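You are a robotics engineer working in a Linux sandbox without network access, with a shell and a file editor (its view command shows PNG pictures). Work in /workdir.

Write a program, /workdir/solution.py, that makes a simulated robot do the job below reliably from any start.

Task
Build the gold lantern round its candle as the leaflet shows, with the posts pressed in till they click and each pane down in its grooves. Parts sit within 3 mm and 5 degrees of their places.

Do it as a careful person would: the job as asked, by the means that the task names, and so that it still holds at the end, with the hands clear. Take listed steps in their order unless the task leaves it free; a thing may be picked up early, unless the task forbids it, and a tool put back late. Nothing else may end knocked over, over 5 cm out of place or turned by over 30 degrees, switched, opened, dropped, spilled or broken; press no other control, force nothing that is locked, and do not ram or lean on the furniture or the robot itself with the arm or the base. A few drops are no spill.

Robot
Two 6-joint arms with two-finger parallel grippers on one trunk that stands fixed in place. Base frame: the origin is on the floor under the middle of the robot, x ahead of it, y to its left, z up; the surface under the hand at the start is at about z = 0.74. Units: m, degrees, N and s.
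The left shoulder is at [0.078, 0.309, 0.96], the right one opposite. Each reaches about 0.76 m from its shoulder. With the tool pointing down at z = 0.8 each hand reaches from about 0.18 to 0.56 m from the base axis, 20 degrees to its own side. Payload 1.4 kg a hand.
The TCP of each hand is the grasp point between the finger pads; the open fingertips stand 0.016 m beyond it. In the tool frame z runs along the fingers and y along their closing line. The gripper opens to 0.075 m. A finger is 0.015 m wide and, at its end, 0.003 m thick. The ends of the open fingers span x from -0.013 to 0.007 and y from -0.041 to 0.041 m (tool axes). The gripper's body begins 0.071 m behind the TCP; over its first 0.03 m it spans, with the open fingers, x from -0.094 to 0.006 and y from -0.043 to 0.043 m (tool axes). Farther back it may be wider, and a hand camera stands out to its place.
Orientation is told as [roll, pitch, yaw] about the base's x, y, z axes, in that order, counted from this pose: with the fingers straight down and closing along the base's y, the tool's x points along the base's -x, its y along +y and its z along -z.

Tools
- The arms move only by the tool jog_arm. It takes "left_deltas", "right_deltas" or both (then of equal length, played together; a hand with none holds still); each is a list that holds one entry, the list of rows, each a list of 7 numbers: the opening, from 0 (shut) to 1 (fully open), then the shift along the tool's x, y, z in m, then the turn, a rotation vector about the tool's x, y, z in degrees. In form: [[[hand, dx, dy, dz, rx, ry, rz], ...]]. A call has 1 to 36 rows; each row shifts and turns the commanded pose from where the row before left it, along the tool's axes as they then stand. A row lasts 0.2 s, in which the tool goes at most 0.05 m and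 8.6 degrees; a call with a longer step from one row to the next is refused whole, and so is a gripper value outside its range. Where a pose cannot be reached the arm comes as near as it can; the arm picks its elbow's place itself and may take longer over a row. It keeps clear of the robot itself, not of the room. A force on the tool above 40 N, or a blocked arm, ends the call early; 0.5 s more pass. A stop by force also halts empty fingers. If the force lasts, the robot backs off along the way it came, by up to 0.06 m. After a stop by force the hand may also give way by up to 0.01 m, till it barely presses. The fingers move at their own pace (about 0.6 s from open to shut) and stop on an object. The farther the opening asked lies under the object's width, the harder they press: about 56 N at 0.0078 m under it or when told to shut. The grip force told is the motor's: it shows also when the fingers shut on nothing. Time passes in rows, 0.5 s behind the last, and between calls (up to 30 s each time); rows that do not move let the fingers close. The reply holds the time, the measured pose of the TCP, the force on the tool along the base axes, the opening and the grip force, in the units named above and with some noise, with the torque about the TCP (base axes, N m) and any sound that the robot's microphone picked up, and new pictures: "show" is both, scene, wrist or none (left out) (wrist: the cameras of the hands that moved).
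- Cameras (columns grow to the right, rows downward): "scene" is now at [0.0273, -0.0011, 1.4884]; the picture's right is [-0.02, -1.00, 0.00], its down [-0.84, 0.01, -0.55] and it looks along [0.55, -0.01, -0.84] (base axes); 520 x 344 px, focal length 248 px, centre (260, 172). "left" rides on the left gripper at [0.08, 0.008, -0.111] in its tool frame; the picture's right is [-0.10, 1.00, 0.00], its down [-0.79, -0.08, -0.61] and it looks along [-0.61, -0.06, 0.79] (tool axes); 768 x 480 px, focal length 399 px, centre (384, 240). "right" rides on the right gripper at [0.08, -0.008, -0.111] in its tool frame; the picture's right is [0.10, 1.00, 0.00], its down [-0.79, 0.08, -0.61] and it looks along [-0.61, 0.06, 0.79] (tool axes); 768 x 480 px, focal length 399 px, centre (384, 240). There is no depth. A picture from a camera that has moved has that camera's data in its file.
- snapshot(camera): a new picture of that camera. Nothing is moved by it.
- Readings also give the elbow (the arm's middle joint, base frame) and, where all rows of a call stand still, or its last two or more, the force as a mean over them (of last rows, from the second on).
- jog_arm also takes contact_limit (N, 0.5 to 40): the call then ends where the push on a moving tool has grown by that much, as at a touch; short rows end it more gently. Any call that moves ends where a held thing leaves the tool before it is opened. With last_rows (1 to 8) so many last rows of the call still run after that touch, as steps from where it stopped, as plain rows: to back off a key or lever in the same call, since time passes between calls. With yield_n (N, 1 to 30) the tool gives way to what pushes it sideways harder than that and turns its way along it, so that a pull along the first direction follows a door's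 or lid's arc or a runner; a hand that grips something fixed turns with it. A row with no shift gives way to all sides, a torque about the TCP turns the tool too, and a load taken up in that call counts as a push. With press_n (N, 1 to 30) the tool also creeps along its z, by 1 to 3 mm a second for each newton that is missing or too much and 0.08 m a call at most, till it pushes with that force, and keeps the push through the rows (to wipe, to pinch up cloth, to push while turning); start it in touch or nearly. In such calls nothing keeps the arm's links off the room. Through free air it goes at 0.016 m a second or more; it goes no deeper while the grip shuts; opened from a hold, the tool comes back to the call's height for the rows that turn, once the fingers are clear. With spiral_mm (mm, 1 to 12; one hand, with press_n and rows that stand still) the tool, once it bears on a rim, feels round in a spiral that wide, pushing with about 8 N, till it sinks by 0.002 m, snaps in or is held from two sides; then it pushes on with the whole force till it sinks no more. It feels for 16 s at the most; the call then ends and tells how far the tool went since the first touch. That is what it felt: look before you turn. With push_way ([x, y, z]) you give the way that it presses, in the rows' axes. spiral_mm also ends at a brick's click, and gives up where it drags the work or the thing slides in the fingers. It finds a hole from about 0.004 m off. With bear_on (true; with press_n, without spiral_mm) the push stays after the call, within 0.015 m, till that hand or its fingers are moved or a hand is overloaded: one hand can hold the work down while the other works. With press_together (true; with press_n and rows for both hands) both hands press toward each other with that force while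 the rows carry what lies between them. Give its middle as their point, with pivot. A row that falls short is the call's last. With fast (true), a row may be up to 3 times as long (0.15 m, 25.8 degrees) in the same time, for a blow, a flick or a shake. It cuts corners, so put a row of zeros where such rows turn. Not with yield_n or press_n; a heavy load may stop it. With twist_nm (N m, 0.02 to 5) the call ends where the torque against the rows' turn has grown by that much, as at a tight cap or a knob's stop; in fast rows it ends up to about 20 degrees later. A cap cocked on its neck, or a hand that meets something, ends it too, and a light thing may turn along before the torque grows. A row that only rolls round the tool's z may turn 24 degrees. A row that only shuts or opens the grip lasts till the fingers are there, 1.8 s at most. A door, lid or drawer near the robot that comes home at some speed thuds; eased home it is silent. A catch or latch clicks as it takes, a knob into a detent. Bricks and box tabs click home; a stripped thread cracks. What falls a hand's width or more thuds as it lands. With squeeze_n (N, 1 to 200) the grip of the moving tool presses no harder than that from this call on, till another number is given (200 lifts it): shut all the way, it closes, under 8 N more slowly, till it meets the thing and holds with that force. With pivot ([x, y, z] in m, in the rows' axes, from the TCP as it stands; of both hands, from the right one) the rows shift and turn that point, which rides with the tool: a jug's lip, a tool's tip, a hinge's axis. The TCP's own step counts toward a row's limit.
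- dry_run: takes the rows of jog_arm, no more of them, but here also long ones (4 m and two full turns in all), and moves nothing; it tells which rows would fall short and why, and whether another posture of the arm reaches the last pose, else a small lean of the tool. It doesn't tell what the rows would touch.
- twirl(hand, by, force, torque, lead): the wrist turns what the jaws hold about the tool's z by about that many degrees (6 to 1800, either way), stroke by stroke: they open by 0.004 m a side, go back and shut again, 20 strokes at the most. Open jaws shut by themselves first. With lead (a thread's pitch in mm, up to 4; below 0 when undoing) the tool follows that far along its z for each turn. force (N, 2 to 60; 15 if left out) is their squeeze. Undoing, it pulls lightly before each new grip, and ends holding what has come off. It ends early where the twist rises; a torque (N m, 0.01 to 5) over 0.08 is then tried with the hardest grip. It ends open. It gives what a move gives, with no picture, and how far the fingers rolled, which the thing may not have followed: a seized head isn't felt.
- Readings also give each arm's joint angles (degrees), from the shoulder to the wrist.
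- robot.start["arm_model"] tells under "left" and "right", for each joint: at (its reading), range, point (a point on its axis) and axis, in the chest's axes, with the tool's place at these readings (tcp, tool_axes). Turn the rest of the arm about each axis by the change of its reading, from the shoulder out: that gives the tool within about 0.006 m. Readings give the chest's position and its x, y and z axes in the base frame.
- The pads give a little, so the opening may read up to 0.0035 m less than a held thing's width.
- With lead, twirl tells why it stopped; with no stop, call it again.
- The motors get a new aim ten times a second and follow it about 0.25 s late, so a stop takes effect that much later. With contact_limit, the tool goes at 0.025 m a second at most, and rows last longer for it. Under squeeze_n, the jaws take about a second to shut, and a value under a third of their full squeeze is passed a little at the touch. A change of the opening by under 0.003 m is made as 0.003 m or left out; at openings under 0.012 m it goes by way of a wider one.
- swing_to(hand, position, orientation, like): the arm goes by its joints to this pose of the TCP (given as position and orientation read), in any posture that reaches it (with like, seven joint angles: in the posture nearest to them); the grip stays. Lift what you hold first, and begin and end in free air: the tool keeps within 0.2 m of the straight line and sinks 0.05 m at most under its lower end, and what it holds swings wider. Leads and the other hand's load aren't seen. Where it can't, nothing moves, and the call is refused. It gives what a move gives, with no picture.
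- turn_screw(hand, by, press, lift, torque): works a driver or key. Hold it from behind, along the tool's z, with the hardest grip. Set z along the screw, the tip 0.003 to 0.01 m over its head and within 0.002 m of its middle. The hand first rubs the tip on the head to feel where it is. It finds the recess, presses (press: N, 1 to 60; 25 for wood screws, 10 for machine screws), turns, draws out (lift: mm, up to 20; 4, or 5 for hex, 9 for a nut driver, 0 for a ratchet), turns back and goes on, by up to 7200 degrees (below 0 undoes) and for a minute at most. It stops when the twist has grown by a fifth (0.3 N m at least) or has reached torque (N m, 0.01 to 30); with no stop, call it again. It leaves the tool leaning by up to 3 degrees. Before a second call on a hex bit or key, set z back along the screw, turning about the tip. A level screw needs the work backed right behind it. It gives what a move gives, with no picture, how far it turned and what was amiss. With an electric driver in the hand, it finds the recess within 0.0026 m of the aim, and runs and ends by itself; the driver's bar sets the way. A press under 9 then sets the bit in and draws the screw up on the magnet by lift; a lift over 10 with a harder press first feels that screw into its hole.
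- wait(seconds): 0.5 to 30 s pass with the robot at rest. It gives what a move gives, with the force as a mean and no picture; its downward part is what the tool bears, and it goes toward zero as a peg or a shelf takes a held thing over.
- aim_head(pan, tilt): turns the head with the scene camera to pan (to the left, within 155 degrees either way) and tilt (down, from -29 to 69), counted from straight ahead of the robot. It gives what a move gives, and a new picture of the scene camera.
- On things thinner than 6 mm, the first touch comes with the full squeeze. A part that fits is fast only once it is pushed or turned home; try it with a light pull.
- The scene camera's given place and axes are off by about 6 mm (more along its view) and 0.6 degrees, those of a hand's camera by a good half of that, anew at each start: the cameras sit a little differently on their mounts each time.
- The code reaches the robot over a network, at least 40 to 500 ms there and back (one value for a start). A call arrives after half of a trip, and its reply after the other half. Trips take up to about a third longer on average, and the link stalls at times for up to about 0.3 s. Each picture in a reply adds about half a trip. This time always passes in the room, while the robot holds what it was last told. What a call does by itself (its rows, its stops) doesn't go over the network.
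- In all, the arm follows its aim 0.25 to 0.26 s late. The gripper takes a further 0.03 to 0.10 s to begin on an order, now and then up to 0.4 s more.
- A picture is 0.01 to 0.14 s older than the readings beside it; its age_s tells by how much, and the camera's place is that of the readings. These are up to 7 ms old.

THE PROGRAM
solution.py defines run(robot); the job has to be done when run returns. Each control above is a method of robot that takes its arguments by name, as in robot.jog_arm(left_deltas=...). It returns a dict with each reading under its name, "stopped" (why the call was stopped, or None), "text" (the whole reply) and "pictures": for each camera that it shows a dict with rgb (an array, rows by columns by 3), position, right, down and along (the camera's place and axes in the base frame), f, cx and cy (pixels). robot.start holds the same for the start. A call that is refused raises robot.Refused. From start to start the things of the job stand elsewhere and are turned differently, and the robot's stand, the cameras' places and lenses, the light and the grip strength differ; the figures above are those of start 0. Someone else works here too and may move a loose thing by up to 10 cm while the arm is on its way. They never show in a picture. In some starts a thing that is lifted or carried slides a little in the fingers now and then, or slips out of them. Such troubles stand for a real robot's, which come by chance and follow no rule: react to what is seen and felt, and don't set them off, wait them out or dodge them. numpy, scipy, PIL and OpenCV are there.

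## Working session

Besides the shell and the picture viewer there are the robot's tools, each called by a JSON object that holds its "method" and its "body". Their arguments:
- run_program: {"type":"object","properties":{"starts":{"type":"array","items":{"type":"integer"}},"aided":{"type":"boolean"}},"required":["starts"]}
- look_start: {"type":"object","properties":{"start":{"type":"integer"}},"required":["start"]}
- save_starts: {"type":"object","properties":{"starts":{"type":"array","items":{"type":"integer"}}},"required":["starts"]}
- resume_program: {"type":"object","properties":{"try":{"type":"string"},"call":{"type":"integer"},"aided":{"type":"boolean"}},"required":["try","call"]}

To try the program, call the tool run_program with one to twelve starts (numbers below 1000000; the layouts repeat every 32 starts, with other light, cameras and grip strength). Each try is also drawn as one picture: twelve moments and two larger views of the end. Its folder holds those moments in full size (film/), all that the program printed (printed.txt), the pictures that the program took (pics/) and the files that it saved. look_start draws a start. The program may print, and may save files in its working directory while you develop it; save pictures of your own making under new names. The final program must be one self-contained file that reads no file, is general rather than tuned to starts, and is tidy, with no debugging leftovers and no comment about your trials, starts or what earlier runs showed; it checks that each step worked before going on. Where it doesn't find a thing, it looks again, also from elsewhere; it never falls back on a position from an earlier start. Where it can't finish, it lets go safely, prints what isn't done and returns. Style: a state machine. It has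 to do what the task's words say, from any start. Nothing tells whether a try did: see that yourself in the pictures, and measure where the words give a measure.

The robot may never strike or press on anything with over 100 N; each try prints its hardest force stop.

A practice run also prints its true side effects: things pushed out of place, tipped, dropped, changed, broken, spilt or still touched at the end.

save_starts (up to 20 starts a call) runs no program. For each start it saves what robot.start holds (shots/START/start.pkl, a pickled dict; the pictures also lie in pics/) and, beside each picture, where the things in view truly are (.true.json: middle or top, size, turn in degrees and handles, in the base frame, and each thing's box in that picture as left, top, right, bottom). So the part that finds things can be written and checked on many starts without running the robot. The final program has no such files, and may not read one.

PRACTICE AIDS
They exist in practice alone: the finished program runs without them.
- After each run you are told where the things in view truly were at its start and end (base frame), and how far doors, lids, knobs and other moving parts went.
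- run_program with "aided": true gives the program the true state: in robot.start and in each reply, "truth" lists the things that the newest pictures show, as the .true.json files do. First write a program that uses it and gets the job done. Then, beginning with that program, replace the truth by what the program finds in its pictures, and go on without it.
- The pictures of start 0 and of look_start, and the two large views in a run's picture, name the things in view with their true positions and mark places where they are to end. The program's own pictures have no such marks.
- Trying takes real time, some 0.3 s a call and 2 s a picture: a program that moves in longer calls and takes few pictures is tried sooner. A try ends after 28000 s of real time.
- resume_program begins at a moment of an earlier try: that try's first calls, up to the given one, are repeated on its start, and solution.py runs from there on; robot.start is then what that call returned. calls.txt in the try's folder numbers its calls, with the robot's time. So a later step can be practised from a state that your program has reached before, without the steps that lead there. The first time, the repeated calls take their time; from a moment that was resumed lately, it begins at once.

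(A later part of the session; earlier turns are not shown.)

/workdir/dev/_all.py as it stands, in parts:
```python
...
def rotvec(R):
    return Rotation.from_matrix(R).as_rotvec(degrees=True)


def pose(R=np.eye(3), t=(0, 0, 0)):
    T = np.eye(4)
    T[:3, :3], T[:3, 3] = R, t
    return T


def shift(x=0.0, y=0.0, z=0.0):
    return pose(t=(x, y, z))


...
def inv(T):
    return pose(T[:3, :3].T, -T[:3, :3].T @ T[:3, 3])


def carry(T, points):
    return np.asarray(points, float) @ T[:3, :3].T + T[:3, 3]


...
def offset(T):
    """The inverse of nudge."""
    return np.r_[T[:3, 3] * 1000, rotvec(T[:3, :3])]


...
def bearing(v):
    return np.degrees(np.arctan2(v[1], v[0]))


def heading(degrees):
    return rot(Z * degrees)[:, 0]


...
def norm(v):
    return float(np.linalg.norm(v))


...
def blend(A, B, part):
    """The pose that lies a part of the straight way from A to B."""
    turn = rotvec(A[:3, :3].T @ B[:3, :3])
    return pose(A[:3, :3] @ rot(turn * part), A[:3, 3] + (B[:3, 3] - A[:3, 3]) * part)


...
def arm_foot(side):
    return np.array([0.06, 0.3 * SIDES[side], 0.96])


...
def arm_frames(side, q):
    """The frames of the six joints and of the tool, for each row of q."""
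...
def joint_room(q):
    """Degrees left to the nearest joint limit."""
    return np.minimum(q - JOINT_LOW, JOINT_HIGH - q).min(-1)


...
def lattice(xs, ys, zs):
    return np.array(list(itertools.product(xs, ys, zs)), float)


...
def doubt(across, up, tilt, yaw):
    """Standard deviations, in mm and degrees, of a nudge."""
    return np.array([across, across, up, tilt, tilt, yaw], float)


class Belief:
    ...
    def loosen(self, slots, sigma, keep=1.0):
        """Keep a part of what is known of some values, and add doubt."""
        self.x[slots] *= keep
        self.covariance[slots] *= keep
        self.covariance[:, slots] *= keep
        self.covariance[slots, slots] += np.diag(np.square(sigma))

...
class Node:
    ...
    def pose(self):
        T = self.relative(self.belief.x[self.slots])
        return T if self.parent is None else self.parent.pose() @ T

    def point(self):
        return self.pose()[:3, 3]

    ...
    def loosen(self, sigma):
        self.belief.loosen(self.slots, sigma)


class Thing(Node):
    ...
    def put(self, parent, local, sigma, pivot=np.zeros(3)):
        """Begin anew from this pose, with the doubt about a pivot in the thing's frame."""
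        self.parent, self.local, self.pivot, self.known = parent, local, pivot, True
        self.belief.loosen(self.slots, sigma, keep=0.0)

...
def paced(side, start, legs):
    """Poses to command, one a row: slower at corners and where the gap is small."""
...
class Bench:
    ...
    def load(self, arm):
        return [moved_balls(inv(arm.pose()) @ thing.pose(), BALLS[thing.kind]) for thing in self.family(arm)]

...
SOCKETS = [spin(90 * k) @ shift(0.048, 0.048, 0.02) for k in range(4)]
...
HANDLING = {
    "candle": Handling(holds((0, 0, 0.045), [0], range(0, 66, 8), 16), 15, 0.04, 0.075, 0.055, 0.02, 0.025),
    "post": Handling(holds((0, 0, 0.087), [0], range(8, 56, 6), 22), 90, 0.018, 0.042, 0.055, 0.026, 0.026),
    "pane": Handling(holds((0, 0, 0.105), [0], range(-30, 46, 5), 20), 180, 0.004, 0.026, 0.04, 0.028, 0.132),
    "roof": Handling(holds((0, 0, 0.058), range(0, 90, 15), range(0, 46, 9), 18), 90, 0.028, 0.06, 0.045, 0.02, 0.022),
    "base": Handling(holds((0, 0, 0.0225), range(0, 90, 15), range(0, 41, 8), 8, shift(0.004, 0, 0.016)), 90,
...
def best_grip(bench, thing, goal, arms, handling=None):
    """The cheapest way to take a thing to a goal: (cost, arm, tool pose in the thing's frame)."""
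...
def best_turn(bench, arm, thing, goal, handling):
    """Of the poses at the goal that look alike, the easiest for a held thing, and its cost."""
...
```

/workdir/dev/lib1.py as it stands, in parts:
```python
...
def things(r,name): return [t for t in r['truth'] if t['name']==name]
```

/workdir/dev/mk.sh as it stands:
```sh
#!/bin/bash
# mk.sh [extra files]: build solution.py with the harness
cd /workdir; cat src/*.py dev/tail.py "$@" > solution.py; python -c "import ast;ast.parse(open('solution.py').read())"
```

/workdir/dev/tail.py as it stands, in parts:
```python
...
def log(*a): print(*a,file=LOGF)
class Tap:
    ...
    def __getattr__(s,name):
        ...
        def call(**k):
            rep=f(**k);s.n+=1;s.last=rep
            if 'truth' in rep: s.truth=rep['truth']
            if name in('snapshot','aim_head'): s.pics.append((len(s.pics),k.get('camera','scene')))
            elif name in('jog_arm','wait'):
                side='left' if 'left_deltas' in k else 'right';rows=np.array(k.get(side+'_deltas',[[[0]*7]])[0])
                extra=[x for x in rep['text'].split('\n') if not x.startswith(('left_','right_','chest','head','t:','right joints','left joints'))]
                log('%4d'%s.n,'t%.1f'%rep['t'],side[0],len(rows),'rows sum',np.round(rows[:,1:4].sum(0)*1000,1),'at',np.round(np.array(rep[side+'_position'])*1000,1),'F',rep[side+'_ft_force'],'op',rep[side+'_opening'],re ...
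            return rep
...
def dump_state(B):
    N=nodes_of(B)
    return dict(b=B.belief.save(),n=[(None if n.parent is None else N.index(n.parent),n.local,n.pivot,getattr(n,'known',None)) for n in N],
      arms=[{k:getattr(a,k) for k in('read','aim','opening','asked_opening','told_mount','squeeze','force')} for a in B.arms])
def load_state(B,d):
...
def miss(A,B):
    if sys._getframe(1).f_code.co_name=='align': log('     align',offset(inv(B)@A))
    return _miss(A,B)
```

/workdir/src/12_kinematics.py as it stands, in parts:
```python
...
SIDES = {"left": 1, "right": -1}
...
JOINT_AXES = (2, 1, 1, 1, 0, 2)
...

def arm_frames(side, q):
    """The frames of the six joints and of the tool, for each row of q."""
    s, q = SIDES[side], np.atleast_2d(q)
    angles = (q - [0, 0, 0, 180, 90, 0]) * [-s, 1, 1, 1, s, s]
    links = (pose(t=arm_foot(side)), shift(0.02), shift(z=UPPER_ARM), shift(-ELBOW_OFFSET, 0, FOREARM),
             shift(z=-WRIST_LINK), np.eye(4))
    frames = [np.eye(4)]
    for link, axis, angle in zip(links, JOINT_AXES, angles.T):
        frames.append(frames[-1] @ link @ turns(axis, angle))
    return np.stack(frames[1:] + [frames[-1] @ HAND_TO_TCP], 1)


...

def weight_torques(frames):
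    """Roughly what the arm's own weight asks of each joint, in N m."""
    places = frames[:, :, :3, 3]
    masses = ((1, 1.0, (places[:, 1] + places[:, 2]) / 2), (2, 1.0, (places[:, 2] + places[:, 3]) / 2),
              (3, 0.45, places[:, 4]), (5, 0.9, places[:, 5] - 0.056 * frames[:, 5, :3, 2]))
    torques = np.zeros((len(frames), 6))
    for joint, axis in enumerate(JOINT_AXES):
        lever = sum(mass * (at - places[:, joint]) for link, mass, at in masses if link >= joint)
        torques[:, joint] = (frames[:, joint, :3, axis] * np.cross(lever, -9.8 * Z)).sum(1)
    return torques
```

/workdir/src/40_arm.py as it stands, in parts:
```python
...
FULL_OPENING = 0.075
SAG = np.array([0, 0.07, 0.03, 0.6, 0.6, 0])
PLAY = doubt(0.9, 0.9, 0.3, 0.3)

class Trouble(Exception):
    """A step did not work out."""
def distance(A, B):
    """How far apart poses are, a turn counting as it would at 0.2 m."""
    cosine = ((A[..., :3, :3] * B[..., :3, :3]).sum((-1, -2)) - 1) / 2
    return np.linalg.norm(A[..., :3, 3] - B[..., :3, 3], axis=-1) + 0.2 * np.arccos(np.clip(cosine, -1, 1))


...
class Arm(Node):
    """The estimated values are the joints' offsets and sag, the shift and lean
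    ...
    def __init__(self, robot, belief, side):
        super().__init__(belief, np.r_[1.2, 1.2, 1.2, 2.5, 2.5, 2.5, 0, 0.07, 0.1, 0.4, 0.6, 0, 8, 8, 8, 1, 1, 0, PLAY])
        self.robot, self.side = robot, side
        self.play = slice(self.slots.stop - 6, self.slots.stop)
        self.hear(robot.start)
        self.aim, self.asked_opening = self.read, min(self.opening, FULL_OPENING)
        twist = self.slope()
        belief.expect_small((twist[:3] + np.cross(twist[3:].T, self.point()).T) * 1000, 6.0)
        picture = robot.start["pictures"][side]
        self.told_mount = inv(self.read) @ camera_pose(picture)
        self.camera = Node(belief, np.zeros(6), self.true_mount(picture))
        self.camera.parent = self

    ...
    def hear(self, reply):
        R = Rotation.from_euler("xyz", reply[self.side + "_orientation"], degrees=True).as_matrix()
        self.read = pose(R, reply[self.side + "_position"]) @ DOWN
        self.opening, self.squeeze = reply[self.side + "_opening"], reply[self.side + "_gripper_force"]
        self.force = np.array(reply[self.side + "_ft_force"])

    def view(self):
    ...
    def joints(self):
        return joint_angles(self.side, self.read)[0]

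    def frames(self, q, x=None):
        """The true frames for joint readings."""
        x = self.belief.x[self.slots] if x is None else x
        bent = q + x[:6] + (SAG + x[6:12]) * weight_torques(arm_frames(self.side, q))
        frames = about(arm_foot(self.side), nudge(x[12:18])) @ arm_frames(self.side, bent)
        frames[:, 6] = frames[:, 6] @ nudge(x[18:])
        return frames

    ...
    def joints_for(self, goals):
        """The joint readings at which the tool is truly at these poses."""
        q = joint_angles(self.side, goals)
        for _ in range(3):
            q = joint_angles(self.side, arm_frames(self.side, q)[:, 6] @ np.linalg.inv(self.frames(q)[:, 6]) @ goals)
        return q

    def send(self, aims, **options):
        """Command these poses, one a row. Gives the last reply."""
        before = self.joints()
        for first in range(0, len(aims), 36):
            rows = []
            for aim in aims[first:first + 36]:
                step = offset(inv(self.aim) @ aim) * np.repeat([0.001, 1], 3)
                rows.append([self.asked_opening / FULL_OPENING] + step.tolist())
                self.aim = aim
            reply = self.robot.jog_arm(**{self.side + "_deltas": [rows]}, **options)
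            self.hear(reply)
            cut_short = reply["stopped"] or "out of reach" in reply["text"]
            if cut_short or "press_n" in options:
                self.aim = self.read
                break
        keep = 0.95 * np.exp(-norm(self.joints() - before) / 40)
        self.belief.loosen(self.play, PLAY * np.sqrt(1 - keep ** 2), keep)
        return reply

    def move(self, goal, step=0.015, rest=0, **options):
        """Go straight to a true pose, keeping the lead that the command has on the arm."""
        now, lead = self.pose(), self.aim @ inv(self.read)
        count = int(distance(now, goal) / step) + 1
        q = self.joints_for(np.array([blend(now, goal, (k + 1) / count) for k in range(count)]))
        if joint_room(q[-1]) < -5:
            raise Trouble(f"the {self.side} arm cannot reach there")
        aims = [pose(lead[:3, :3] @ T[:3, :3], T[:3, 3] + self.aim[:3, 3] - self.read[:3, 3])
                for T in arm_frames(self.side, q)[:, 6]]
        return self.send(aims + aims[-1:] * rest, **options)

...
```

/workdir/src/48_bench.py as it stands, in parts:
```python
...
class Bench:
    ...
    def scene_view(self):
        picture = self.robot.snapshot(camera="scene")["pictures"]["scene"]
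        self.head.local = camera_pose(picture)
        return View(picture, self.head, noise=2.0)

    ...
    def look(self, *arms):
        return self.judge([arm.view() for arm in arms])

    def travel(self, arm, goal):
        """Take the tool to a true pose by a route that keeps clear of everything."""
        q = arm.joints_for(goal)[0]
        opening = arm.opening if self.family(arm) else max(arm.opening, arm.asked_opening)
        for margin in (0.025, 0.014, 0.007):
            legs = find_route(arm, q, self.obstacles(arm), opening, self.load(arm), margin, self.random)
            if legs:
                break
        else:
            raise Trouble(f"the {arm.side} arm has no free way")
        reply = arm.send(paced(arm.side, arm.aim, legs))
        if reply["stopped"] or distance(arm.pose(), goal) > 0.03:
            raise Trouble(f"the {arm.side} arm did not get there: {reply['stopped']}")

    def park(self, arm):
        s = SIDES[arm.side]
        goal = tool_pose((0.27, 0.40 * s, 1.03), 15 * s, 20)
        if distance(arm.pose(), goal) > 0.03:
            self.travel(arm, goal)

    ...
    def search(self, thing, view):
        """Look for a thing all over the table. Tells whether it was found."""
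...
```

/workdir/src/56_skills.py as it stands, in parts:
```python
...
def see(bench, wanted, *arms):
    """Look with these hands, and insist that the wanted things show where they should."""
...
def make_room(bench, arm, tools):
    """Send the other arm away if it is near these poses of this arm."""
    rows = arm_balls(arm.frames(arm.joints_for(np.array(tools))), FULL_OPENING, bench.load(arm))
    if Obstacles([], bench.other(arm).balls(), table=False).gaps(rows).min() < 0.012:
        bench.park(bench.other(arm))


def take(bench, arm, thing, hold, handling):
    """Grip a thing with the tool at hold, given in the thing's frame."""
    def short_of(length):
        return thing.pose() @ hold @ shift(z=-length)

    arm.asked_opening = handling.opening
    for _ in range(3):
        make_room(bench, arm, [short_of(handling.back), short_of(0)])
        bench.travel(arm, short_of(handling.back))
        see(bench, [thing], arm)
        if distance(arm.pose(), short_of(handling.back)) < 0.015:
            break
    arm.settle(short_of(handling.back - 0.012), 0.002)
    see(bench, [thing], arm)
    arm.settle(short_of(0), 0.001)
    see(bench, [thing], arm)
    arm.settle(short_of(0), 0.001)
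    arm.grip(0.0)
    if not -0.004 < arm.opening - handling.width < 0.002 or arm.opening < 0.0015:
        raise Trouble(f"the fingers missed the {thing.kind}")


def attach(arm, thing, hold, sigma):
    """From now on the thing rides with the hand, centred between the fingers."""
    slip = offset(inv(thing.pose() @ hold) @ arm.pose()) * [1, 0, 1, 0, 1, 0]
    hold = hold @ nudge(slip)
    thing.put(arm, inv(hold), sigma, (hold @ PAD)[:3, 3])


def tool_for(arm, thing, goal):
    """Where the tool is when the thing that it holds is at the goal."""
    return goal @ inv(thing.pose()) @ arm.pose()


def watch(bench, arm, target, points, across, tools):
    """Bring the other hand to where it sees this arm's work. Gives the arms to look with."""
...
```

```bash
cd /workdir; python - <<'E'
p='/workdir/src/40_arm.py';s=open(p).read()
a=s.index("    def move(self");
s=s[:a]+'''    def move(self, goal, step=0.012, **options):
        """Go straight to a true pose. The command leads it by what friction has asked for lately."""
        q = self.joints_for(goal)
        if joint_room(q[0]) < -5:
            raise Trouble(f"the {self.side} arm cannot reach there")
        end = self.lead @ arm_frames(self.side, q)[0, 6]
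        count = int(distance(self.aim, end) / step) + 1
        return self.send([blend(self.aim, end, (k + 1) / count) for k in range(count)], **options)

    def steer(self, goal, step=0.008):
        """Move, and learn from the miss for the next move."""
        if self.move(goal, step)["stopped"]:
            raise Trouble(f"the {self.side} arm was stopped")
        self.lead = blend(np.eye(4), goal @ inv(self.pose()), 0.5) @ self.lead

    def settle(self, goal, tolerance, part=np.eye(4)):
        """Steer till a part, given in the tool's frame, is close enough to where it should be."""
        for _ in range(8):
            if miss(self.pose() @ part, goal @ part) < tolerance:
                break
            self.steer(goal)

    def strain(self):
        """How far the command is from the tool, as when something is in the way."""
        return norm(self.aim[:3, 3] - self.read[:3, 3])

    def relax(self):
        """Stop pushing."""
        self.lead = np.eye(4)
        if self.strain() > 0.003:
            self.move(self.pose(), 0.02)

    def grip(self, opening, **options):
        self.asked_opening = min(opening, FULL_OPENING)
        return self.send([self.aim] * 2, **options)


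'''
s=s.replace("self.aim, self.asked_opening = self.read, min(self.opening, FULL_OPENING)","self.aim, self.lead, self.asked_opening = self.read, np.eye(4), min(self.opening, FULL_OPENING)")
s=s.replace("                self.aim = self.read\n                break","                self.aim, self.lead = self.read, np.eye(4)\n                break")
open(p,'w').write(s)
p='/workdir/src/48_bench.py';s=open(p).read()
s=s.replace('''        reply = arm.send(paced(arm.side, arm.aim, legs))
''','''        arm.lead = np.eye(4)
        reply = arm.send(paced(arm.side, arm.aim, legs))
''')
open(p,'w').write(s)
p='/workdir/dev/tail.py';s=open(p).read()
s=s.replace("'read','aim',","'read','aim','lead',")
s+='''
_steer=Arm.steer
def steer_(a,goal,step=.008):
    _steer(a,goal,step);held=[t for t in BENCH[0].things if t.parent is a];part=inv(a.pose())@held[0].pose() if held else np.eye(4)
    G=goal@part;N=a.pose()@part
    log('       miss',(N[:3,3]-G[:3,3])*1000,rotvec(N[:3,:3]@G[:3,:3].T),'strain %.1f'%(a.strain()*1000))
Arm.steer=steer_
BENCH=[]
_binit=Bench.__init__
def binit(B,robot): BENCH[:]=[B];_binit(B,robot)
Bench.__init__=binit
'''
open(p,'w').write(s)
E
cat > dev/x3.py <<'E'
def run(robot):
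    robot=Tap(robot);B=Bench(robot)
    robot.aim_head(pan=0,tilt=52)
    for a in B.arms: B.park(a)
    v=B.scene_view()
    for th in B.things[:5]: B.search(th,v)
    for a in B.arms: B.look(a)
    H=HANDLING['post']
    for th,place,mode in zip(B.posts,sorted(SOCKETS,key=lambda S:-norm((B.base.pose()@S)[:2,3]-arm_foot('left')[:2])),'abab'):
        c,arm,hold=best_grip(B,th,B.base.pose()@place,B.arms);print(c,arm.side)
        take(B,arm,th,hold,H);attach(arm,th,hold,doubt(1,1,1.5,1))
        arm.relax();arm.move(shift(z=H.lift+.003)@arm.pose());see(B,[th],arm)
        turn,c=best_turn(B,arm,th,B.base.pose()@place,H)
        goal=lambda h=H.rise: B.base.pose()@place@turn@shift(z=h)
        tools=[tool_for(arm,th,goal()),tool_for(arm,th,goal(0))]
        make_room(B,arm,tools);B.travel(arm,tools[0]);see(B,[th,B.base],arm)
        eyes=watch(B,arm,goal(0)[:3,3],carry(goal(0),lattice((-.011,.011),(-.011,.011),(.002,.015,.04))),heading(bearing(goal(0)[:3,3]-arm.camera.point())),tools)
        arm.steer(tool_for(arm,th,goal(.021)));see(B,[th],*eyes);part=inv(arm.pose())@th.pose()
        for h in (.019,.017): arm.steer(tool_for(arm,th,goal(h)))
        arm.settle(tool_for(arm,th,goal(.0155)),.0009,part)
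        for h in (.012,.008,.004,0): arm.steer(tool_for(arm,th,goal(h)))
        arm.relax();th.loosen(doubt(.3,.5,.3,.3));B.base.loosen(doubt(.5,0,0,.5));B.belief.loosen(arm.play,PLAY)
        B.look(*eyes);print('in',offset(inv(goal(0))@th.pose()))
        if mode=='a':
            for k in range(12):
                arm.lead=shift(z=-.01)@arm.lead;arm.steer(tool_for(arm,th,goal(0)))
                if 'click' in robot.last['text'] or abs(arm.force[2])>32: break
            print(robot.last['text'][-300:])
        else:
            for n in(15,30):
                r=arm.send([arm.aim]*8,press_n=n,push_way=(-arm.pose()[2,:3]).tolist());log(offset(inv(goal(0))@th.pose()))
                if 'click' in r['text']: break
        arm.relax();th.loosen(doubt(.3,1,.3,.3));B.base.loosen(doubt(.5,0,0,.5));B.belief.loosen(arm.play,PLAY)
        B.look(*eyes);print('pressed',offset(inv(goal(0))@th.pose()))
        arm.grip(H.opening);th.put(B.base,place,doubt(.5,2,1,1));arm.move(arm.pose()@shift(z=-H.back));B.look(*eyes)
        print('post',B.belief.x[th.slots])
    pickle.dump(dump_state(B),open('state_%d.pkl'%robot.n,'wb'))
E
python - <<'E'
p='/workdir/src/56_skills.py';s=open(p).read()
a=s.index("    arm.settle(short_of(handling.back - 0.012), 0.002)");b=s.index("    arm.grip(0.0)")
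s=s[:a]+'''    arm.settle(short_of(handling.back - 0.015), 0.003)
    arm.steer(short_of(0.006))
    see(bench, [thing], arm)
    arm.settle(short_of(0), 0.0014)
'''+s[b:]
open(p,'w').write(s)
E
dev/mk.sh dev/x3.py
```

```text
(no output)
```

{"method": "run_program", "body": {"starts": [6], "aided": true}}

```text
start 6: the program crashed; ended at 122 s after 85 calls; force stops 0; side effects: lantern post is still touched; picture: runs/013_start6/film.png
truly, at the start (base frame, m): lantern base middle [0.363, -0.038, 0.754], turned -152.0 degrees; lantern candle middle [0.444, -0.173, 0.78], turned 25.0 degrees; lantern roof middle [0.279, 0.23, 0.776], turned -21.0 degrees; trellis pane middle [0.381, -0.325, 0.804], turned -74.0 degrees; trellis pane middle [0.429, -0.312, 0.804], turned -74.0 degrees; trellis pane middle [0.477, -0.298, 0.804], turned -74.0 degrees; trellis pane middle [0.525, -0.285, 0.804], turned -74.0 degrees; lantern post middle [0.501, 0.422, 0.813], turned -98.0 degrees; lantern post middle [0.492, 0.363, 0.813], turned -98.0 degrees; lantern post middle [0.484, 0.303, 0.813], turned -98.0 degrees; lantern post middle [0.475, 0.244, 0.813], turned -98.0 degrees; slotted block middle [0.453, -0.305, 0.753], turned -74.0 degrees; post block middle [0.488, 0.333, 0.75], turned -98.0 degrees
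truly, at the end (base frame, m): lantern base middle [0.363, -0.038, 0.754], turned -152.0 degrees; lantern candle middle [0.444, -0.173, 0.78], turned 25.0 degrees; lantern roof middle [0.279, 0.23, 0.776], turned -21.0 degrees; trellis pane middle [0.381, -0.325, 0.804], turned -74.0 degrees; trellis pane middle [0.429, -0.312, 0.804], turned -74.0 degrees; trellis pane middle [0.477, -0.298, 0.804], turned -74.0 degrees; trellis pane middle [0.525, -0.285, 0.804], turned -74.0 degrees; lantern post middle [0.501, 0.422, 0.813], turned -99.0 degrees; lantern post middle [0.492, 0.363, 0.813], turned -99.0 degrees; lantern post middle [0.344, -0.103, 0.815], turned -152.0 degrees; lantern post middle [0.428, -0.057, 0.814], turned -151.0 degrees; slotted block middle [0.453, -0.305, 0.753], turned -74.0 degrees; lantern leaflet middle [0.732, -0.02, 0.873], turned -90.0 degrees
0.05376535357656935 left
in [-0.16 -0.2   1.58 -0.07 -0.15 -0.33]
ngles: [26.7, 2.8, 0.0, 156.3, -24.0, 78.8, -11.7]
right_elbow: [0.089, -0.285, 1.2239]
left joints allow a turn about the tool's z of: [100.0, -140.0]
chest position: [-0.0005, 0.0001, 0.9598]
chest axes: [[1.0, 0.0, 0.0006], [0.0, 1.0, -0.0003], [-0.0006, 0.0003, 1.0]]
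head pan, tilt: [-0.1, 51.9]
pressed [-0.18 -4.56  0.99 -1.89  0.18  0.05]
post [ 0.04  0.15  0.11 -0.31 -0.05  0.04]
0.047334346205189656 left
in [-0.2   0.23  1.84 -0.08 -0.12  0.01]
pressed [-0.19 -8.88  1.71 -2.78 -0.19 -0.04]
post [ 0.12  0.    1.34 -0.1  -0.06 -0.22]
0.03333333333333333 left
Traceback (most recent call last):
  File "solution.py", line 1481, in run
    take(B,arm,th,hold,H);attach(arm,th,hold,doubt(1,1,1.5,1))
    ~~~~^^^^^^^^^^^^^^^^^
  File "solution.py", line 1357, in take
    bench.travel(arm, short_of(handling.back))
    ~~~~~~~~~~~~^^^^^^^^^^^^^^^^^^^^^^^^^^^^^^
  File "solution.py", line 1131, in travel
    reply = arm.send(paced(arm.side, arm.aim, legs))
  File "solution.py", line 911, in send
    reply = self.robot.jog_arm(**{self.side + "_deltas": [rows]}, **options)
  File "solution.py", line 1418, in call
    rep=f(**k);s.n+=1;s.last=rep
Refused: row 1 steps farther than a row can; nothing moved
```

```bash
cd /workdir; grep -v LOOK runs/013_start6/log.txt | sed -n '18,200p' | sed 's/  */ /g; s/rows sum//; s/"left joints allow[^"]*"//' | cut -c1-230; grep LOOK runs/013_start6/log.txt | tail -5
```

```text
 23 t36.6 l 1  [-0.2 -1.3 1.9] at [426. -51.6 870.3] F [1.0, -1.0, 0.5] op 0.0174 
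 miss [-0.24 1.24 0.23] [ 0.24 0.06 -0.04] strain 1.7
 24 t37.6 l 1  [ 0.3 -0.1 2.1] at [426. -51.8 869. ] F [0.9, -1.2, -0.2] op 0.0174 
 miss [-0.27 1.02 0.93] [ 0.25 0.07 -0.05] strain 2.0
 25 t38.5 l 1  [ 0.4 -0. 1.9] at [427.1 -52.4 867. ] F [2.4, -2.2, 0.5] op 0.0174 
 miss [ 0.79 -0.3 0.45] [-0.19 0.06 -0.03] strain 2.0
 settle 1 calls, left [ 0.56 -0.64 0.45 -0.13 0.14 -0.03]
 26 t39.5 l 1  [ 1.5 -0.3 3.4] at [426.2 -52.3 862.5] F [0.2, -0.5, 0.9] op 0.0174 
 miss [-0.1 -0.02 -0.53] [-0.05 0.03 -0.1 ] strain 1.7
 27 t40.4 l 1  [1.2 0.1 3.5] at [426.1 -52.8 859.6] F [0.4, 0.0, -0.7] op 0.0174 
 miss [-0.04 -0.61 0.59] [-0.09 -0.09 -0.07] strain 1.5
 28 t41.4 l 1  [1.6 0.2 4. ] at [426.3 -52.6 854.2] F [-2.5, 2.9, -1.2] op 0.0174 
 miss [ 0.1 -0.07 -0.82] [ 0.13 -0.08 -0.05] strain 1.2
 29 t42.4 l 1  [1.3 0.1 3.4] at [426.6 -52.9 852.7] F [0.1, 0.0, 2.8] op 0.0174 
 miss [ 0.44 -0.53 1.68] [ 0.04 -0.12 -0.05] strain 2.1
 32 t44.5 l 2  [4. 0.9 8.8] at [427.6 -51.3 852.1] F [1.0, -0.1, 6.1] op 0.0174 
 miss [1.85 0.87 0.93] [-0.16 -0.41 -0.11] strain 11.0
 33 t45.7 l 2  [ 3.4 -0.8 10. ] at [426.3 -52.7 851.8] F [-0.3, 1.0, 9.1] op 0.0174 
 miss [ 0.43 -0.63 0.64] [-0.21 -0.32 0.25] strain 21.1
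 34 t46.8 l 2  [3.6 0.1 9.7] at [427.2 -51. 850.9] F [-3.5, 3.5, 10.9] op 0.0174 
 miss [ 1.45 0.78 -0.2 ] [-0.38 -0.41 0.25] strain 30.6
 35 t48.0 l 2  [ 3. -0.6 9.5] at [426.2 -51.9 850.4] F [-1.6, 2.3, 16.0] op 0.0174 
 miss [ 0.62 -0.21 -0.66] [-0.42 -0.54 0.08] strain 40.0
 36 t49.2 l 2  [3.1 0. 9.2] at [426.1 -51.7 849.9] F [-4.1, 4.2, 15.1] op 0.0174 
 miss [ 0.57 -0.17 -1.13] [-0.5 -0.58 -0.02] strain 49.2
 37 t50.3 l 2  [3. 0. 9.] at [426.5 -52.8 849.5] F [-4.7, 4.2, 18.2] op 0.0174 
 miss [ 0.89 -1.15 -1.56] [-0.41 -0.53 0.07] strain 58.3
 38 t51.5 l 2  [3.4 0.1 8.6] at [427.5 -53.6 848.9] F [-4.9, 3.5, 20.3] op 0.0174 
 miss [ 1.89 -2.65 -2.13] [-0.84 -0.55 0.1 ] strain 67.0
 39 t52.7 l 2  [ 4.1 -0. 8.1] at [428.6 -55.8 847.7] F [-5.7, 6.3, 23.4] op 0.0174 ['heard: snap'] 
 miss [ 3.23 -5.42 -3.3 ] [-1.19 -0.72 0. ] strain 74.9
 40 t53.8 l 2  [ 5.3 -0. 7. ] at [428.5 -55.5 847.3] F [-7.6, 7.9, 25.1] op 0.0174 
 miss [ 2.98 -4.86 -3.72] [-1.01 -0.63 -0. ] strain 83.0
 41 t55.0 l 2  [ 5. -0. 6.9] at [429. -54.9 847. ] F [-7.2, 8.1, 28.8] op 0.0174 
 miss [ 3.48 -4.61 -3.98] [-1.22 -0.64 0.06] strain 91.0
 42 t56.1 l 2  [ 4.9 -0.3 6.8] at [427.8 -54.3 842. ] F [-9.6, 7.9, 30.3] op 0.0174 
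 miss [ 1.71 -3.27 -9.04] [-0.74 -0.28 0.03] strain 94.0
 43 t57.1 l 1  [3.2 0.1 4.7] at [427.7 -54.3 841.7] F [-7.6, 8.5, 30.5] op 0.0174 
 miss [ 1.59 -3.28 -9.34] [-0.73 -0.28 -0.08] strain 99.3
 44 t59.1 l 6  [-42.9 1.8 -89.5] at [428.3 -55.3 850.7] F [-2.8, 2.2, -0.1] op 0.0174 
 47 t61.8 l 2  [0. 0. 0.] at [428.9 -55.1 851.4] F [0.3, -0.5, 0.3] op 0.0425 
 48 t63.8 l 6  [ -3.2 -0.5 -63.3] at [418.1 -36.5 897.4] F [0.6, 0.0, 0.3] op 0.0425 
 51 t70.0 l 21  [168.5 282.7 -67.1] at [459.9 305.8 903.3] F [-2.3, -0.6, 0.0] op 0.0425 
 53 t71.6 l 2  [ 0.1 0.7 14.7] at [466.8 306.5 891.6] F [0.2, 0.5, 0.6] op 0.0425 
 miss [ 0.62 -0.53 3.11] [ 0.29 -0.14 -0.03] strain 3.2
 settle 1 calls, left [-1.72 -0.44 -2.68 -0.28 -0.1 0.13]
 54 t73.4 l 5  [ 0.4 0.6 35.4] at [477.9 305.8 856.1] F [-0.6, 0.9, -0.1] op 0.0425 
 miss [ 0.05 0.48 -0.46] [-0.1 -0.13 -0.06] strain 1.2
 56 t74.8 l 1  [ 0.1 -0.6 6.2] at [478.1 304.9 849. ] F [-1.5, 0.4, -0.2] op 0.0425 
 miss [-1.64 0.2 -1.55] [-0.05 0.28 -0.01] strain 1.3
 57 t75.8 l 1  [-1.1 0. -0.5] at [479.9 305. 850.7] F [-0.3, -0.3, -0.5] op 0.0425 
 miss [0.15 0.31 0.13] [-0.09 0.09 -0.01] strain 0.9
 settle 2 calls, left [-0.14 0.33 -0.09 0.1 0.08 -0.02]
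 58 t77.2 l 2  [0. 0. 0.] at [480.1 305. 850.5] F [-0.3, 0.0, 0.0] op 0.0174 
 59 t78.5 l 3  [ -9.6 0.2 -28. ] at [476.9 304.6 873.5] F [-2.7, 1.1, -0.6] op 0.0174 
 61 t84.4 r 21  [ -17.9 -293. -220.4] at [ 282.2 -404.3 1028.1] F [-0.1, 1.2, -2.1] op 0.075 
 62 t91.8 l 30  [-112.4 -394.3 35. ] at [341.6 -96.3 875.9] F [-0.5, -0.2, -0.1] op 0.0174 
 64 t95.9 r 14  [ 51.4 227. 116.8] at [ 238.6 -199.6 893.9] F [1.1, 0.4, 0.8] op 0.075 
 66 t97.5 l 1  [1.3 0.6 5. ] at [342.7 -96.3 872.3] F [-0.1, -0.8, -1.0] op 0.0174 
 miss [-0.78 1.17 0.22] [ 0.06 0.12 -0.18] strain 1.3
 69 t99.5 l 1  [0.3 0.5 2.2] at [342.7 -96.5 869.1] F [0.0, 0.2, -0.9] op 0.0174 
 miss [-1.4 1.21 -0.99] [ 0.41 0.28 -0.07] strain 1.9
 70 t100.4 l 1  [0.1 0.3 1.5] at [343.6 -97.4 867.8] F [1.1, -0.3, 0.2] op 0.0174 
 miss [-0.04 -0.14 -0.25] [0.11 0.02 0.18] strain 1.2
 settle 0 calls, left [-0.11 -0.1 1.25 0.11 -0.04 0.18]
 71 t101.4 l 1  [1.7 0. 4.6] at [343.9 -97. 862.6] F [1.8, -2.8, -0.7] op 0.0174 
 miss [ 0.55 0.12 -0.41] [-0.01 -0.16 0.02] strain 1.4
 72 t102.4 l 1  [ 1.3 -0.2 3.6] at [342.8 -97.5 859.3] F [0.5, -0.4, 0.0] op 0.0174 
 miss [-0.53 -0.35 0.3 ] [-0. -0.16 -0.07] strain 1.6
 73 t103.3 l 1  [1.4 0.4 3.9] at [343.5 -96.9 855.5] F [-0.5, 1.2, -1.3] op 0.0174 
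 miss [0.28 0.15 0.53] [-0.09 -0.2 0.14] strain 1.4
 74 t104.3 l 1  [ 1.3 -0.1 4.1] at [343.9 -97. 852.5] F [-0.9, 0.6, 2.5] op 0.0174 
 miss [0.49 0.14 1.52] [-0.04 -0.08 0.11] strain 1.7
 77 t107.7 l 8  [0. 0. 0.] at [343.3 -97.1 851.7] F [-1.0, 0.2, 10.9] op 0.0174 {'press_n': 15, 'push_way': [0.34352924557620634, -0.007999558855019618, 0.9391079088645604]}
[-0.02 -0.46 0.75 -0.47 -0.19 0.03]
 78 t110.1 l 8  [0. 0. 0.] at [ 346.3 -102.2 848.8] F [-3.4, 4.5, 20.7] op 0.0174 {'press_n': 30, 'push_way': [0.3500013914189522, -0.009192796414720985, 0.9367040719986621]}
[ 0.32 -9.98 -1.79 -2.82 -0.26 -0.02]
 81 t112.5 l 2  [0. 0. 0.] at [ 350.2 -108.4 814.1] F [-0.9, 1.4, 7.1] op 0.0422 
 82 t113.9 l 3  [ 8. -0.2 -20. ] at [338.8 -88.7 810. ] F [1.2, -1.5, 0.0] op 0.0425 
  65 LOOK r base:240/0.89 roof:92/0.90 postB:40/1.00 paneB:76/0.99 candle:79/0.96 post0:99/0.80 post1:86/0.83 pane0:69/0.77 pane1:83/0.90 pane2:82/0.79 pane3:97/0.74   0.2s
  68 LOOK l r base:283/0.90 roof:90/0.92 postB:41/0.98 paneB:113/0.99 candle:168/0.95 post0:231/0.84 post1:188/0.88 pane0:95/0.74 pane1:83/0.93 pane2:120/0.82 pane3:97/0.76   0.3s
  76 LOOK l r base:292/0.87 roof:89/0.88 postB:40/1.00 paneB:99/1.00 candle:154/0.94 post0:211/0.86 post1:175/0.82 pane0:84/0.76 pane1:79/0.94 pane2:113/0.81 pane3:95/0.73   0.3s
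  80 LOOK l r base:290/0.86 roof:85/0.87 postB:40/1.00 paneB:109/1.00 candle:165/0.95 post0:191/0.85 post1:169/0.64 pane0:92/0.75 pane1:77/0.92 pane2:112/0.77 pane3:94/0.73   0.3s
  84 LOOK l r base:287/0.89 roof:86/0.86 postB:15/1.00 paneB:99/1.00 candle:98/0.91 post0:187/0.90 post1:137/0.85 pane0:74/0.76 pane1:111/0.92 pane2:85/0.75 pane3:92/0.73   0.2s
```

```bash
cd /workdir; cat dev/e2.py; grep -n "torq\|sag" dev/e1.py old/src1/* | head -20; python - <<'E'
import pickle
d=pickle.load(open('/workdir/dev/e1.pkl','rb'));print(type(d),len(d))
E
```

```text
from e1 import *
res=pickle.load(open('e1.pkl','rb'))
for (start,side),rows in res.items():
  rows=[r for r in rows if r[3]>.7]
  for model in('joints','joints+mount','joints+mount+sag','joints+mount+sag+stand'):
    A=[];b=[];Wt=[]
    for q,x,C,sh,T in rows:
        J=jac(side,q);cols=[J];sig=[3]*6
        if 'mount' in model: cols.append(np.eye(6));sig+=[1,1,1,.5,.5,.5]
        if 'sag' in model: cols.append((J*torques(side,q))[:,1:5]);sig+=[.2,.2,1,1]
        if 'stand' in model:
            R=T[:3,:3];p=T[:3,3]-[.06,.3 if side=='left' else -.3,.96]
            cols.append(np.array([np.r_[R.T@a,0,0,0] for a in np.eye(3)]+[np.r_[R.T@np.cross(a,p)*17.45,R.T@a] for a in np.eye(3)[:2]]).T);sig+=[3,3,3,.5,.5]
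        A.append(np.hstack(cols));b.append(x);Wt.append(np.linalg.inv(C+np.diag(np.array([.7,.7,.7,.25,.25,.25])**2)))
    H=sum(a.T@w@a for a,w in zip(A,Wt))+np.diag(1/np.array(sig)**2);g=sum(a.T@w@y for a,w,y in zip(A,Wt,b));p=np.linalg.solve(H,g)
    r=np.array([y-a@p for a,y in zip(A,b)])
    print(start,side,model.ljust(22),'rms',np.sqrt((r**2).mean(0)),p)
dev/e1.py:14:def torques(side,q):
<class 'dict'> 6
```

```bash
cd /workdir; sed -n 5,24p dev/e1.py
```

```text
    def j(ax,a):
        nonlocal T
        out.append((T[:3,:3]@ax,T[:3,3].copy()));T=T@pose(rot(ax*a))
    j(Z,-s*q[0]);T=T@shift(.02);j(Y,q[1]);T=T@shift(z=.264);j(Y,q[2]);T=T@shift(-.06,0,.245)
    j(Y,q[3]-180);T=T@shift(z=-.074);j(X,s*(q[4]-90));j(Z,s*q[5])
    return out,T@shift(-.044,0,-.1663)@pose(np.diag([-1.,1,-1]))
def jac(side,q):
    ax,T=axes(side,q);R=T[:3,:3]
    return np.array([np.r_[R.T@np.cross(a,T[:3,3]-p)*1000*np.pi/180,R.T@a] for a,p in ax]).T
def torques(side,q):
    ax,T=axes(side,q)
    ms=[(1,(ax[1][1]+ax[2][1])/2,1.0),(2,(ax[2][1]+ax[3][1])/2,1.0),(3,ax[4][1],.45),(5,carry(T,[-.044,0,-.11]),.9)]
    return np.array([sum(a@np.cross(c-p,[0,0,-9.8*m]) for k,c,m in ms if k>=i) for i,(a,p) in enumerate(ax)])
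if __name__=='__main__':
  res={}
  for run,start in(('009_start3',3),('009_start15',15),('005',6)):
    V=loadlog(run);Ms=mounts(start);things=truth_things(sum([v.log['truth'] for v in V],[]))
    for side in('left','right'):
        rows=[];last=np.zeros(6)
        for v in V:
```

```bash
cd /workdir; python - <<'E'
p='/workdir/src/12_kinematics.py';s=open(p).read()
s=s.replace('''def arm_frames(side, q):
    """The frames of the six joints and of the tool, for each row of q."""
    s, q = SIDES[side], np.atleast_2d(q)
    angles = (q - [0, 0, 0, 180, 90, 0]) * [-s, 1, 1, 1, s, s]
''','''def joint_signs(side):
    s = SIDES[side]
    return np.array([-s, 1, 1, 1, s, s])


def arm_frames(side, q):
    """The frames of the six joints and of the tool, for each row of q."""
    angles = (np.atleast_2d(q) - [0, 0, 0, 180, 90, 0]) * joint_signs(side)
''')
a=s.index("def weight_torques")
s=s[:a]+'''def joint_torques(side, frames, points, force):
    """What a force at a point asks of each joint, in N m."""
    axes = np.stack([frames[:, joint, :3, axis] for joint, axis in enumerate(JOINT_AXES)], 1)
    return (axes * np.cross(points[:, None] - frames[:, :6, :3, 3], force)).sum(2) * joint_signs(side)


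def weight_torques(side, q):
    """Roughly what the arm's own weight asks of each joint."""
    frames = arm_frames(side, q)
    places = frames[:, :, :3, 3]
    masses = ((1, 1.0, (places[:, 1] + places[:, 2]) / 2), (2, 1.0, (places[:, 2] + places[:, 3]) / 2),
              (3, 0.45, places[:, 4]), (5, 0.9, places[:, 5] - 0.056 * frames[:, 5, :3, 2]))
    return sum(joint_torques(side, frames, at, -9.8 * mass * Z) * (np.arange(6) <= link) for link, mass, at in masses)


'''
open(p,'w').write(s)
p='/workdir/src/40_arm.py';s=open(p).read()
s=s.replace("weight_torques(arm_frames(self.side, q))","weight_torques(self.side, q)")
s=s.replace("PLAY = doubt","STIFFNESS = np.radians([80, 80, 80, 10, 10, 10])\nPLAY = doubt")
s=s.replace('''        self.force = np.array(reply[self.side + "_ft_force"])
''','''        self.force = np.array(reply[self.side + "_ft_force"])
''')
a=s.index("    def send(self");b=s.index("    def steer(self")
s=s[:a]+'''    def send(self, aims, step=0.045):
        """Command these poses in turn, in rows no longer than step. Gives the last reply."""
        before, chain = self.joints(), [self.aim]
        for aim in aims:
            start = chain[-1]
            count = int(max(distance(start, aim) / step, norm(offset(inv(start) @ aim)[3:]) / 8.3)) + 1
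            chain += [blend(start, aim, (k + 1) / count) for k in range(count)]
        rows = [[self.asked_opening / FULL_OPENING] + (offset(inv(a) @ b) / np.repeat([1000, 1], 3)).tolist()
                for a, b in zip(chain, chain[1:])]
        for first in range(0, len(rows), 36):
            reply = self.robot.jog_arm(**{self.side + "_deltas": [rows[first:first + 36]]})
            self.hear(reply)
            self.aim = chain[min(first + 36, len(rows))]
            if reply["stopped"] or "out of reach" in reply["text"]:
                self.aim, self.lead = self.read, np.eye(4)
                break
        keep = 0.95 * np.exp(-norm(self.joints() - before) / 40)
        self.belief.loosen(self.play, PLAY * np.sqrt(1 - keep ** 2), keep)
        return reply

    def move(self, goal, step=0.012):
        """Go straight to a true pose. The command leads it by what friction has asked for lately."""
        q = self.joints_for(goal)
        if joint_room(q[0]) < -5:
            raise Trouble(f"the {self.side} arm cannot reach there")
        return self.send([self.lead @ arm_frames(self.side, q)[0, 6]], step)

    def press(self, q, point, force):
        """Command what makes the soft joints, at the readings q, exert a force at a point."""
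        torques = joint_torques(self.side, self.frames(q), point[None], force)
        return self.send(arm_frames(self.side, q + torques / STIFFNESS)[:, 6], 0.01)

'''+s[b:]
s=s.replace('''    def grip(self, opening, **options):
        self.asked_opening = min(opening, FULL_OPENING)
        return self.send([self.aim] * 2, **options)
''','''    def grip(self, opening):
        self.asked_opening = min(opening, FULL_OPENING)
        self.send([self.aim] * 2)
''')
open(p,'w').write(s)
p='/workdir/dev/tail.py';s=open(p).read()
s=s.replace("'right joints','left joints'","'right joints','left joints','The pict'")
s+='''
_press=Arm.press;PR=[]
def press_(a,q,p,F):
    r=_press(a,q,p,F);PR.append((a.side,a.aim,a.read,r[a.side+'_ft_force'],r[a.side+'_moment']));pickle.dump(PR,open('PR.pkl','wb'));return r
Arm.press=press_
'''
open(p,'w').write(s)
p='/workdir/dev/x3.py';s=open(p).read()
a=s.index("        if mode=='a'");b=s.index("        arm.relax();th.loosen(doubt(.3,1")
s=s[:a]+'''        q=arm.joints();pt=th.point()
        for n in range(8,38,4):
            r=arm.press(q,pt,-Z*n);log('      ',n,offset(inv(goal(0))@th.pose()))
            if 'snap' in r['text']: print('snap',n,arm.force);break
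'''+s[b:]
s=s.replace("arm.relax();th.loosen(doubt(.3,1","arm.send(arm_frames(arm.side,q)[:,6],.02);arm.relax();th.loosen(doubt(.3,1")
open(p,'w').write(s)
E
dev/mk.sh dev/x3.py
```

```text
(no output)
```

{"method": "run_program", "body": {"starts": [6], "aided": true}}

```text
start 6: the program ran to its end; ended at 224 s after 163 calls; force stops 0; side effects: none; picture: runs/014_start6/film.png
truly, at the start (base frame, m): lantern base middle [0.363, -0.038, 0.754], turned -152.0 degrees; lantern candle middle [0.444, -0.173, 0.78], turned 25.0 degrees; lantern roof middle [0.279, 0.23, 0.776], turned -21.0 degrees; trellis pane middle [0.381, -0.325, 0.804], turned -74.0 degrees; trellis pane middle [0.429, -0.312, 0.804], turned -74.0 degrees; trellis pane middle [0.477, -0.298, 0.804], turned -74.0 degrees; trellis pane middle [0.525, -0.285, 0.804], turned -74.0 degrees; lantern post middle [0.501, 0.422, 0.813], turned -98.0 degrees; lantern post middle [0.492, 0.363, 0.813], turned -98.0 degrees; lantern post middle [0.484, 0.303, 0.813], turned -98.0 degrees; lantern post middle [0.475, 0.244, 0.813], turned -98.0 degrees; slotted block middle [0.453, -0.305, 0.753], turned -74.0 degrees; post block middle [0.488, 0.333, 0.75], turned -98.0 degrees
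truly, at the end (base frame, m): lantern base middle [0.363, -0.038, 0.754], turned -152.0 degrees; lantern candle middle [0.444, -0.173, 0.78], turned 25.0 degrees; lantern roof middle [0.279, 0.23, 0.776], turned -21.0 degrees; trellis pane middle [0.381, -0.325, 0.804], turned -74.0 degrees; trellis pane middle [0.525, -0.285, 0.804], turned -74.0 degrees; lantern post middle [0.298, -0.019, 0.814], turned -152.0 degrees; lantern post middle [0.382, 0.027, 0.814], turned -151.0 degrees; lantern post middle [0.343, -0.103, 0.814], turned -151.0 degrees; lantern post middle [0.428, -0.057, 0.814], turned -151.0 degrees; slotted block middle [0.453, -0.305, 0.753], turned -74.0 degrees; lantern leaflet middle [0.732, -0.02, 0.873], turned -90.0 degrees; large crystal ball middle [0.46, -0.575, 0.757], turned -90.0 degrees; post block middle [0.488, 0.333, 0.75], turned -98.0 degrees
0.053491335980517904 left
in [-0.29 -0.15  1.65 -0.42 -0.07 -0.18]
snap 28 [-0.7  0.3 25.5]
pressed [ 0.06 -0.55  0.41 -0.26  0.29 -0.26]
post [ 0.03  0.14  0.13 -0.33 -0.09 -0.17]
0.04733120169407007 left
in [ 0.16  0.35  2.08 -0.27 -0.14 -0.11]
snap 28 [ 0.1  0.8 24.6]
pressed [-0.18 -0.63  1.   -0.5   0.19 -0.2 ]
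post [-0.08 -0.07  0.44 -0.01 -0.19 -0.19]
0.03333333333333333 left
in [ 0.36 -0.22  1.   -0.06 -0.24 -0.13]
snap 24 [ 0.7  1.3 22.3]
pressed [ 0.35  0.01 -0.12 -0.17 -0.13 -0.14]
post [ 0.24  0.02 -0.11 -0.11  0.01 -0.55]
0.03333333333333333 left
in [-0.01 -0.24  1.7  -0.11 -0.23 -0.21]
snap 24 [ 0.5 -0.1 22.1]
pressed [ 0.13 -0.16  0.69 -0.36 -0.11 -0.36]
post [ 0.12 -0.08  0.35  0.04  0.16 -0.27]
```

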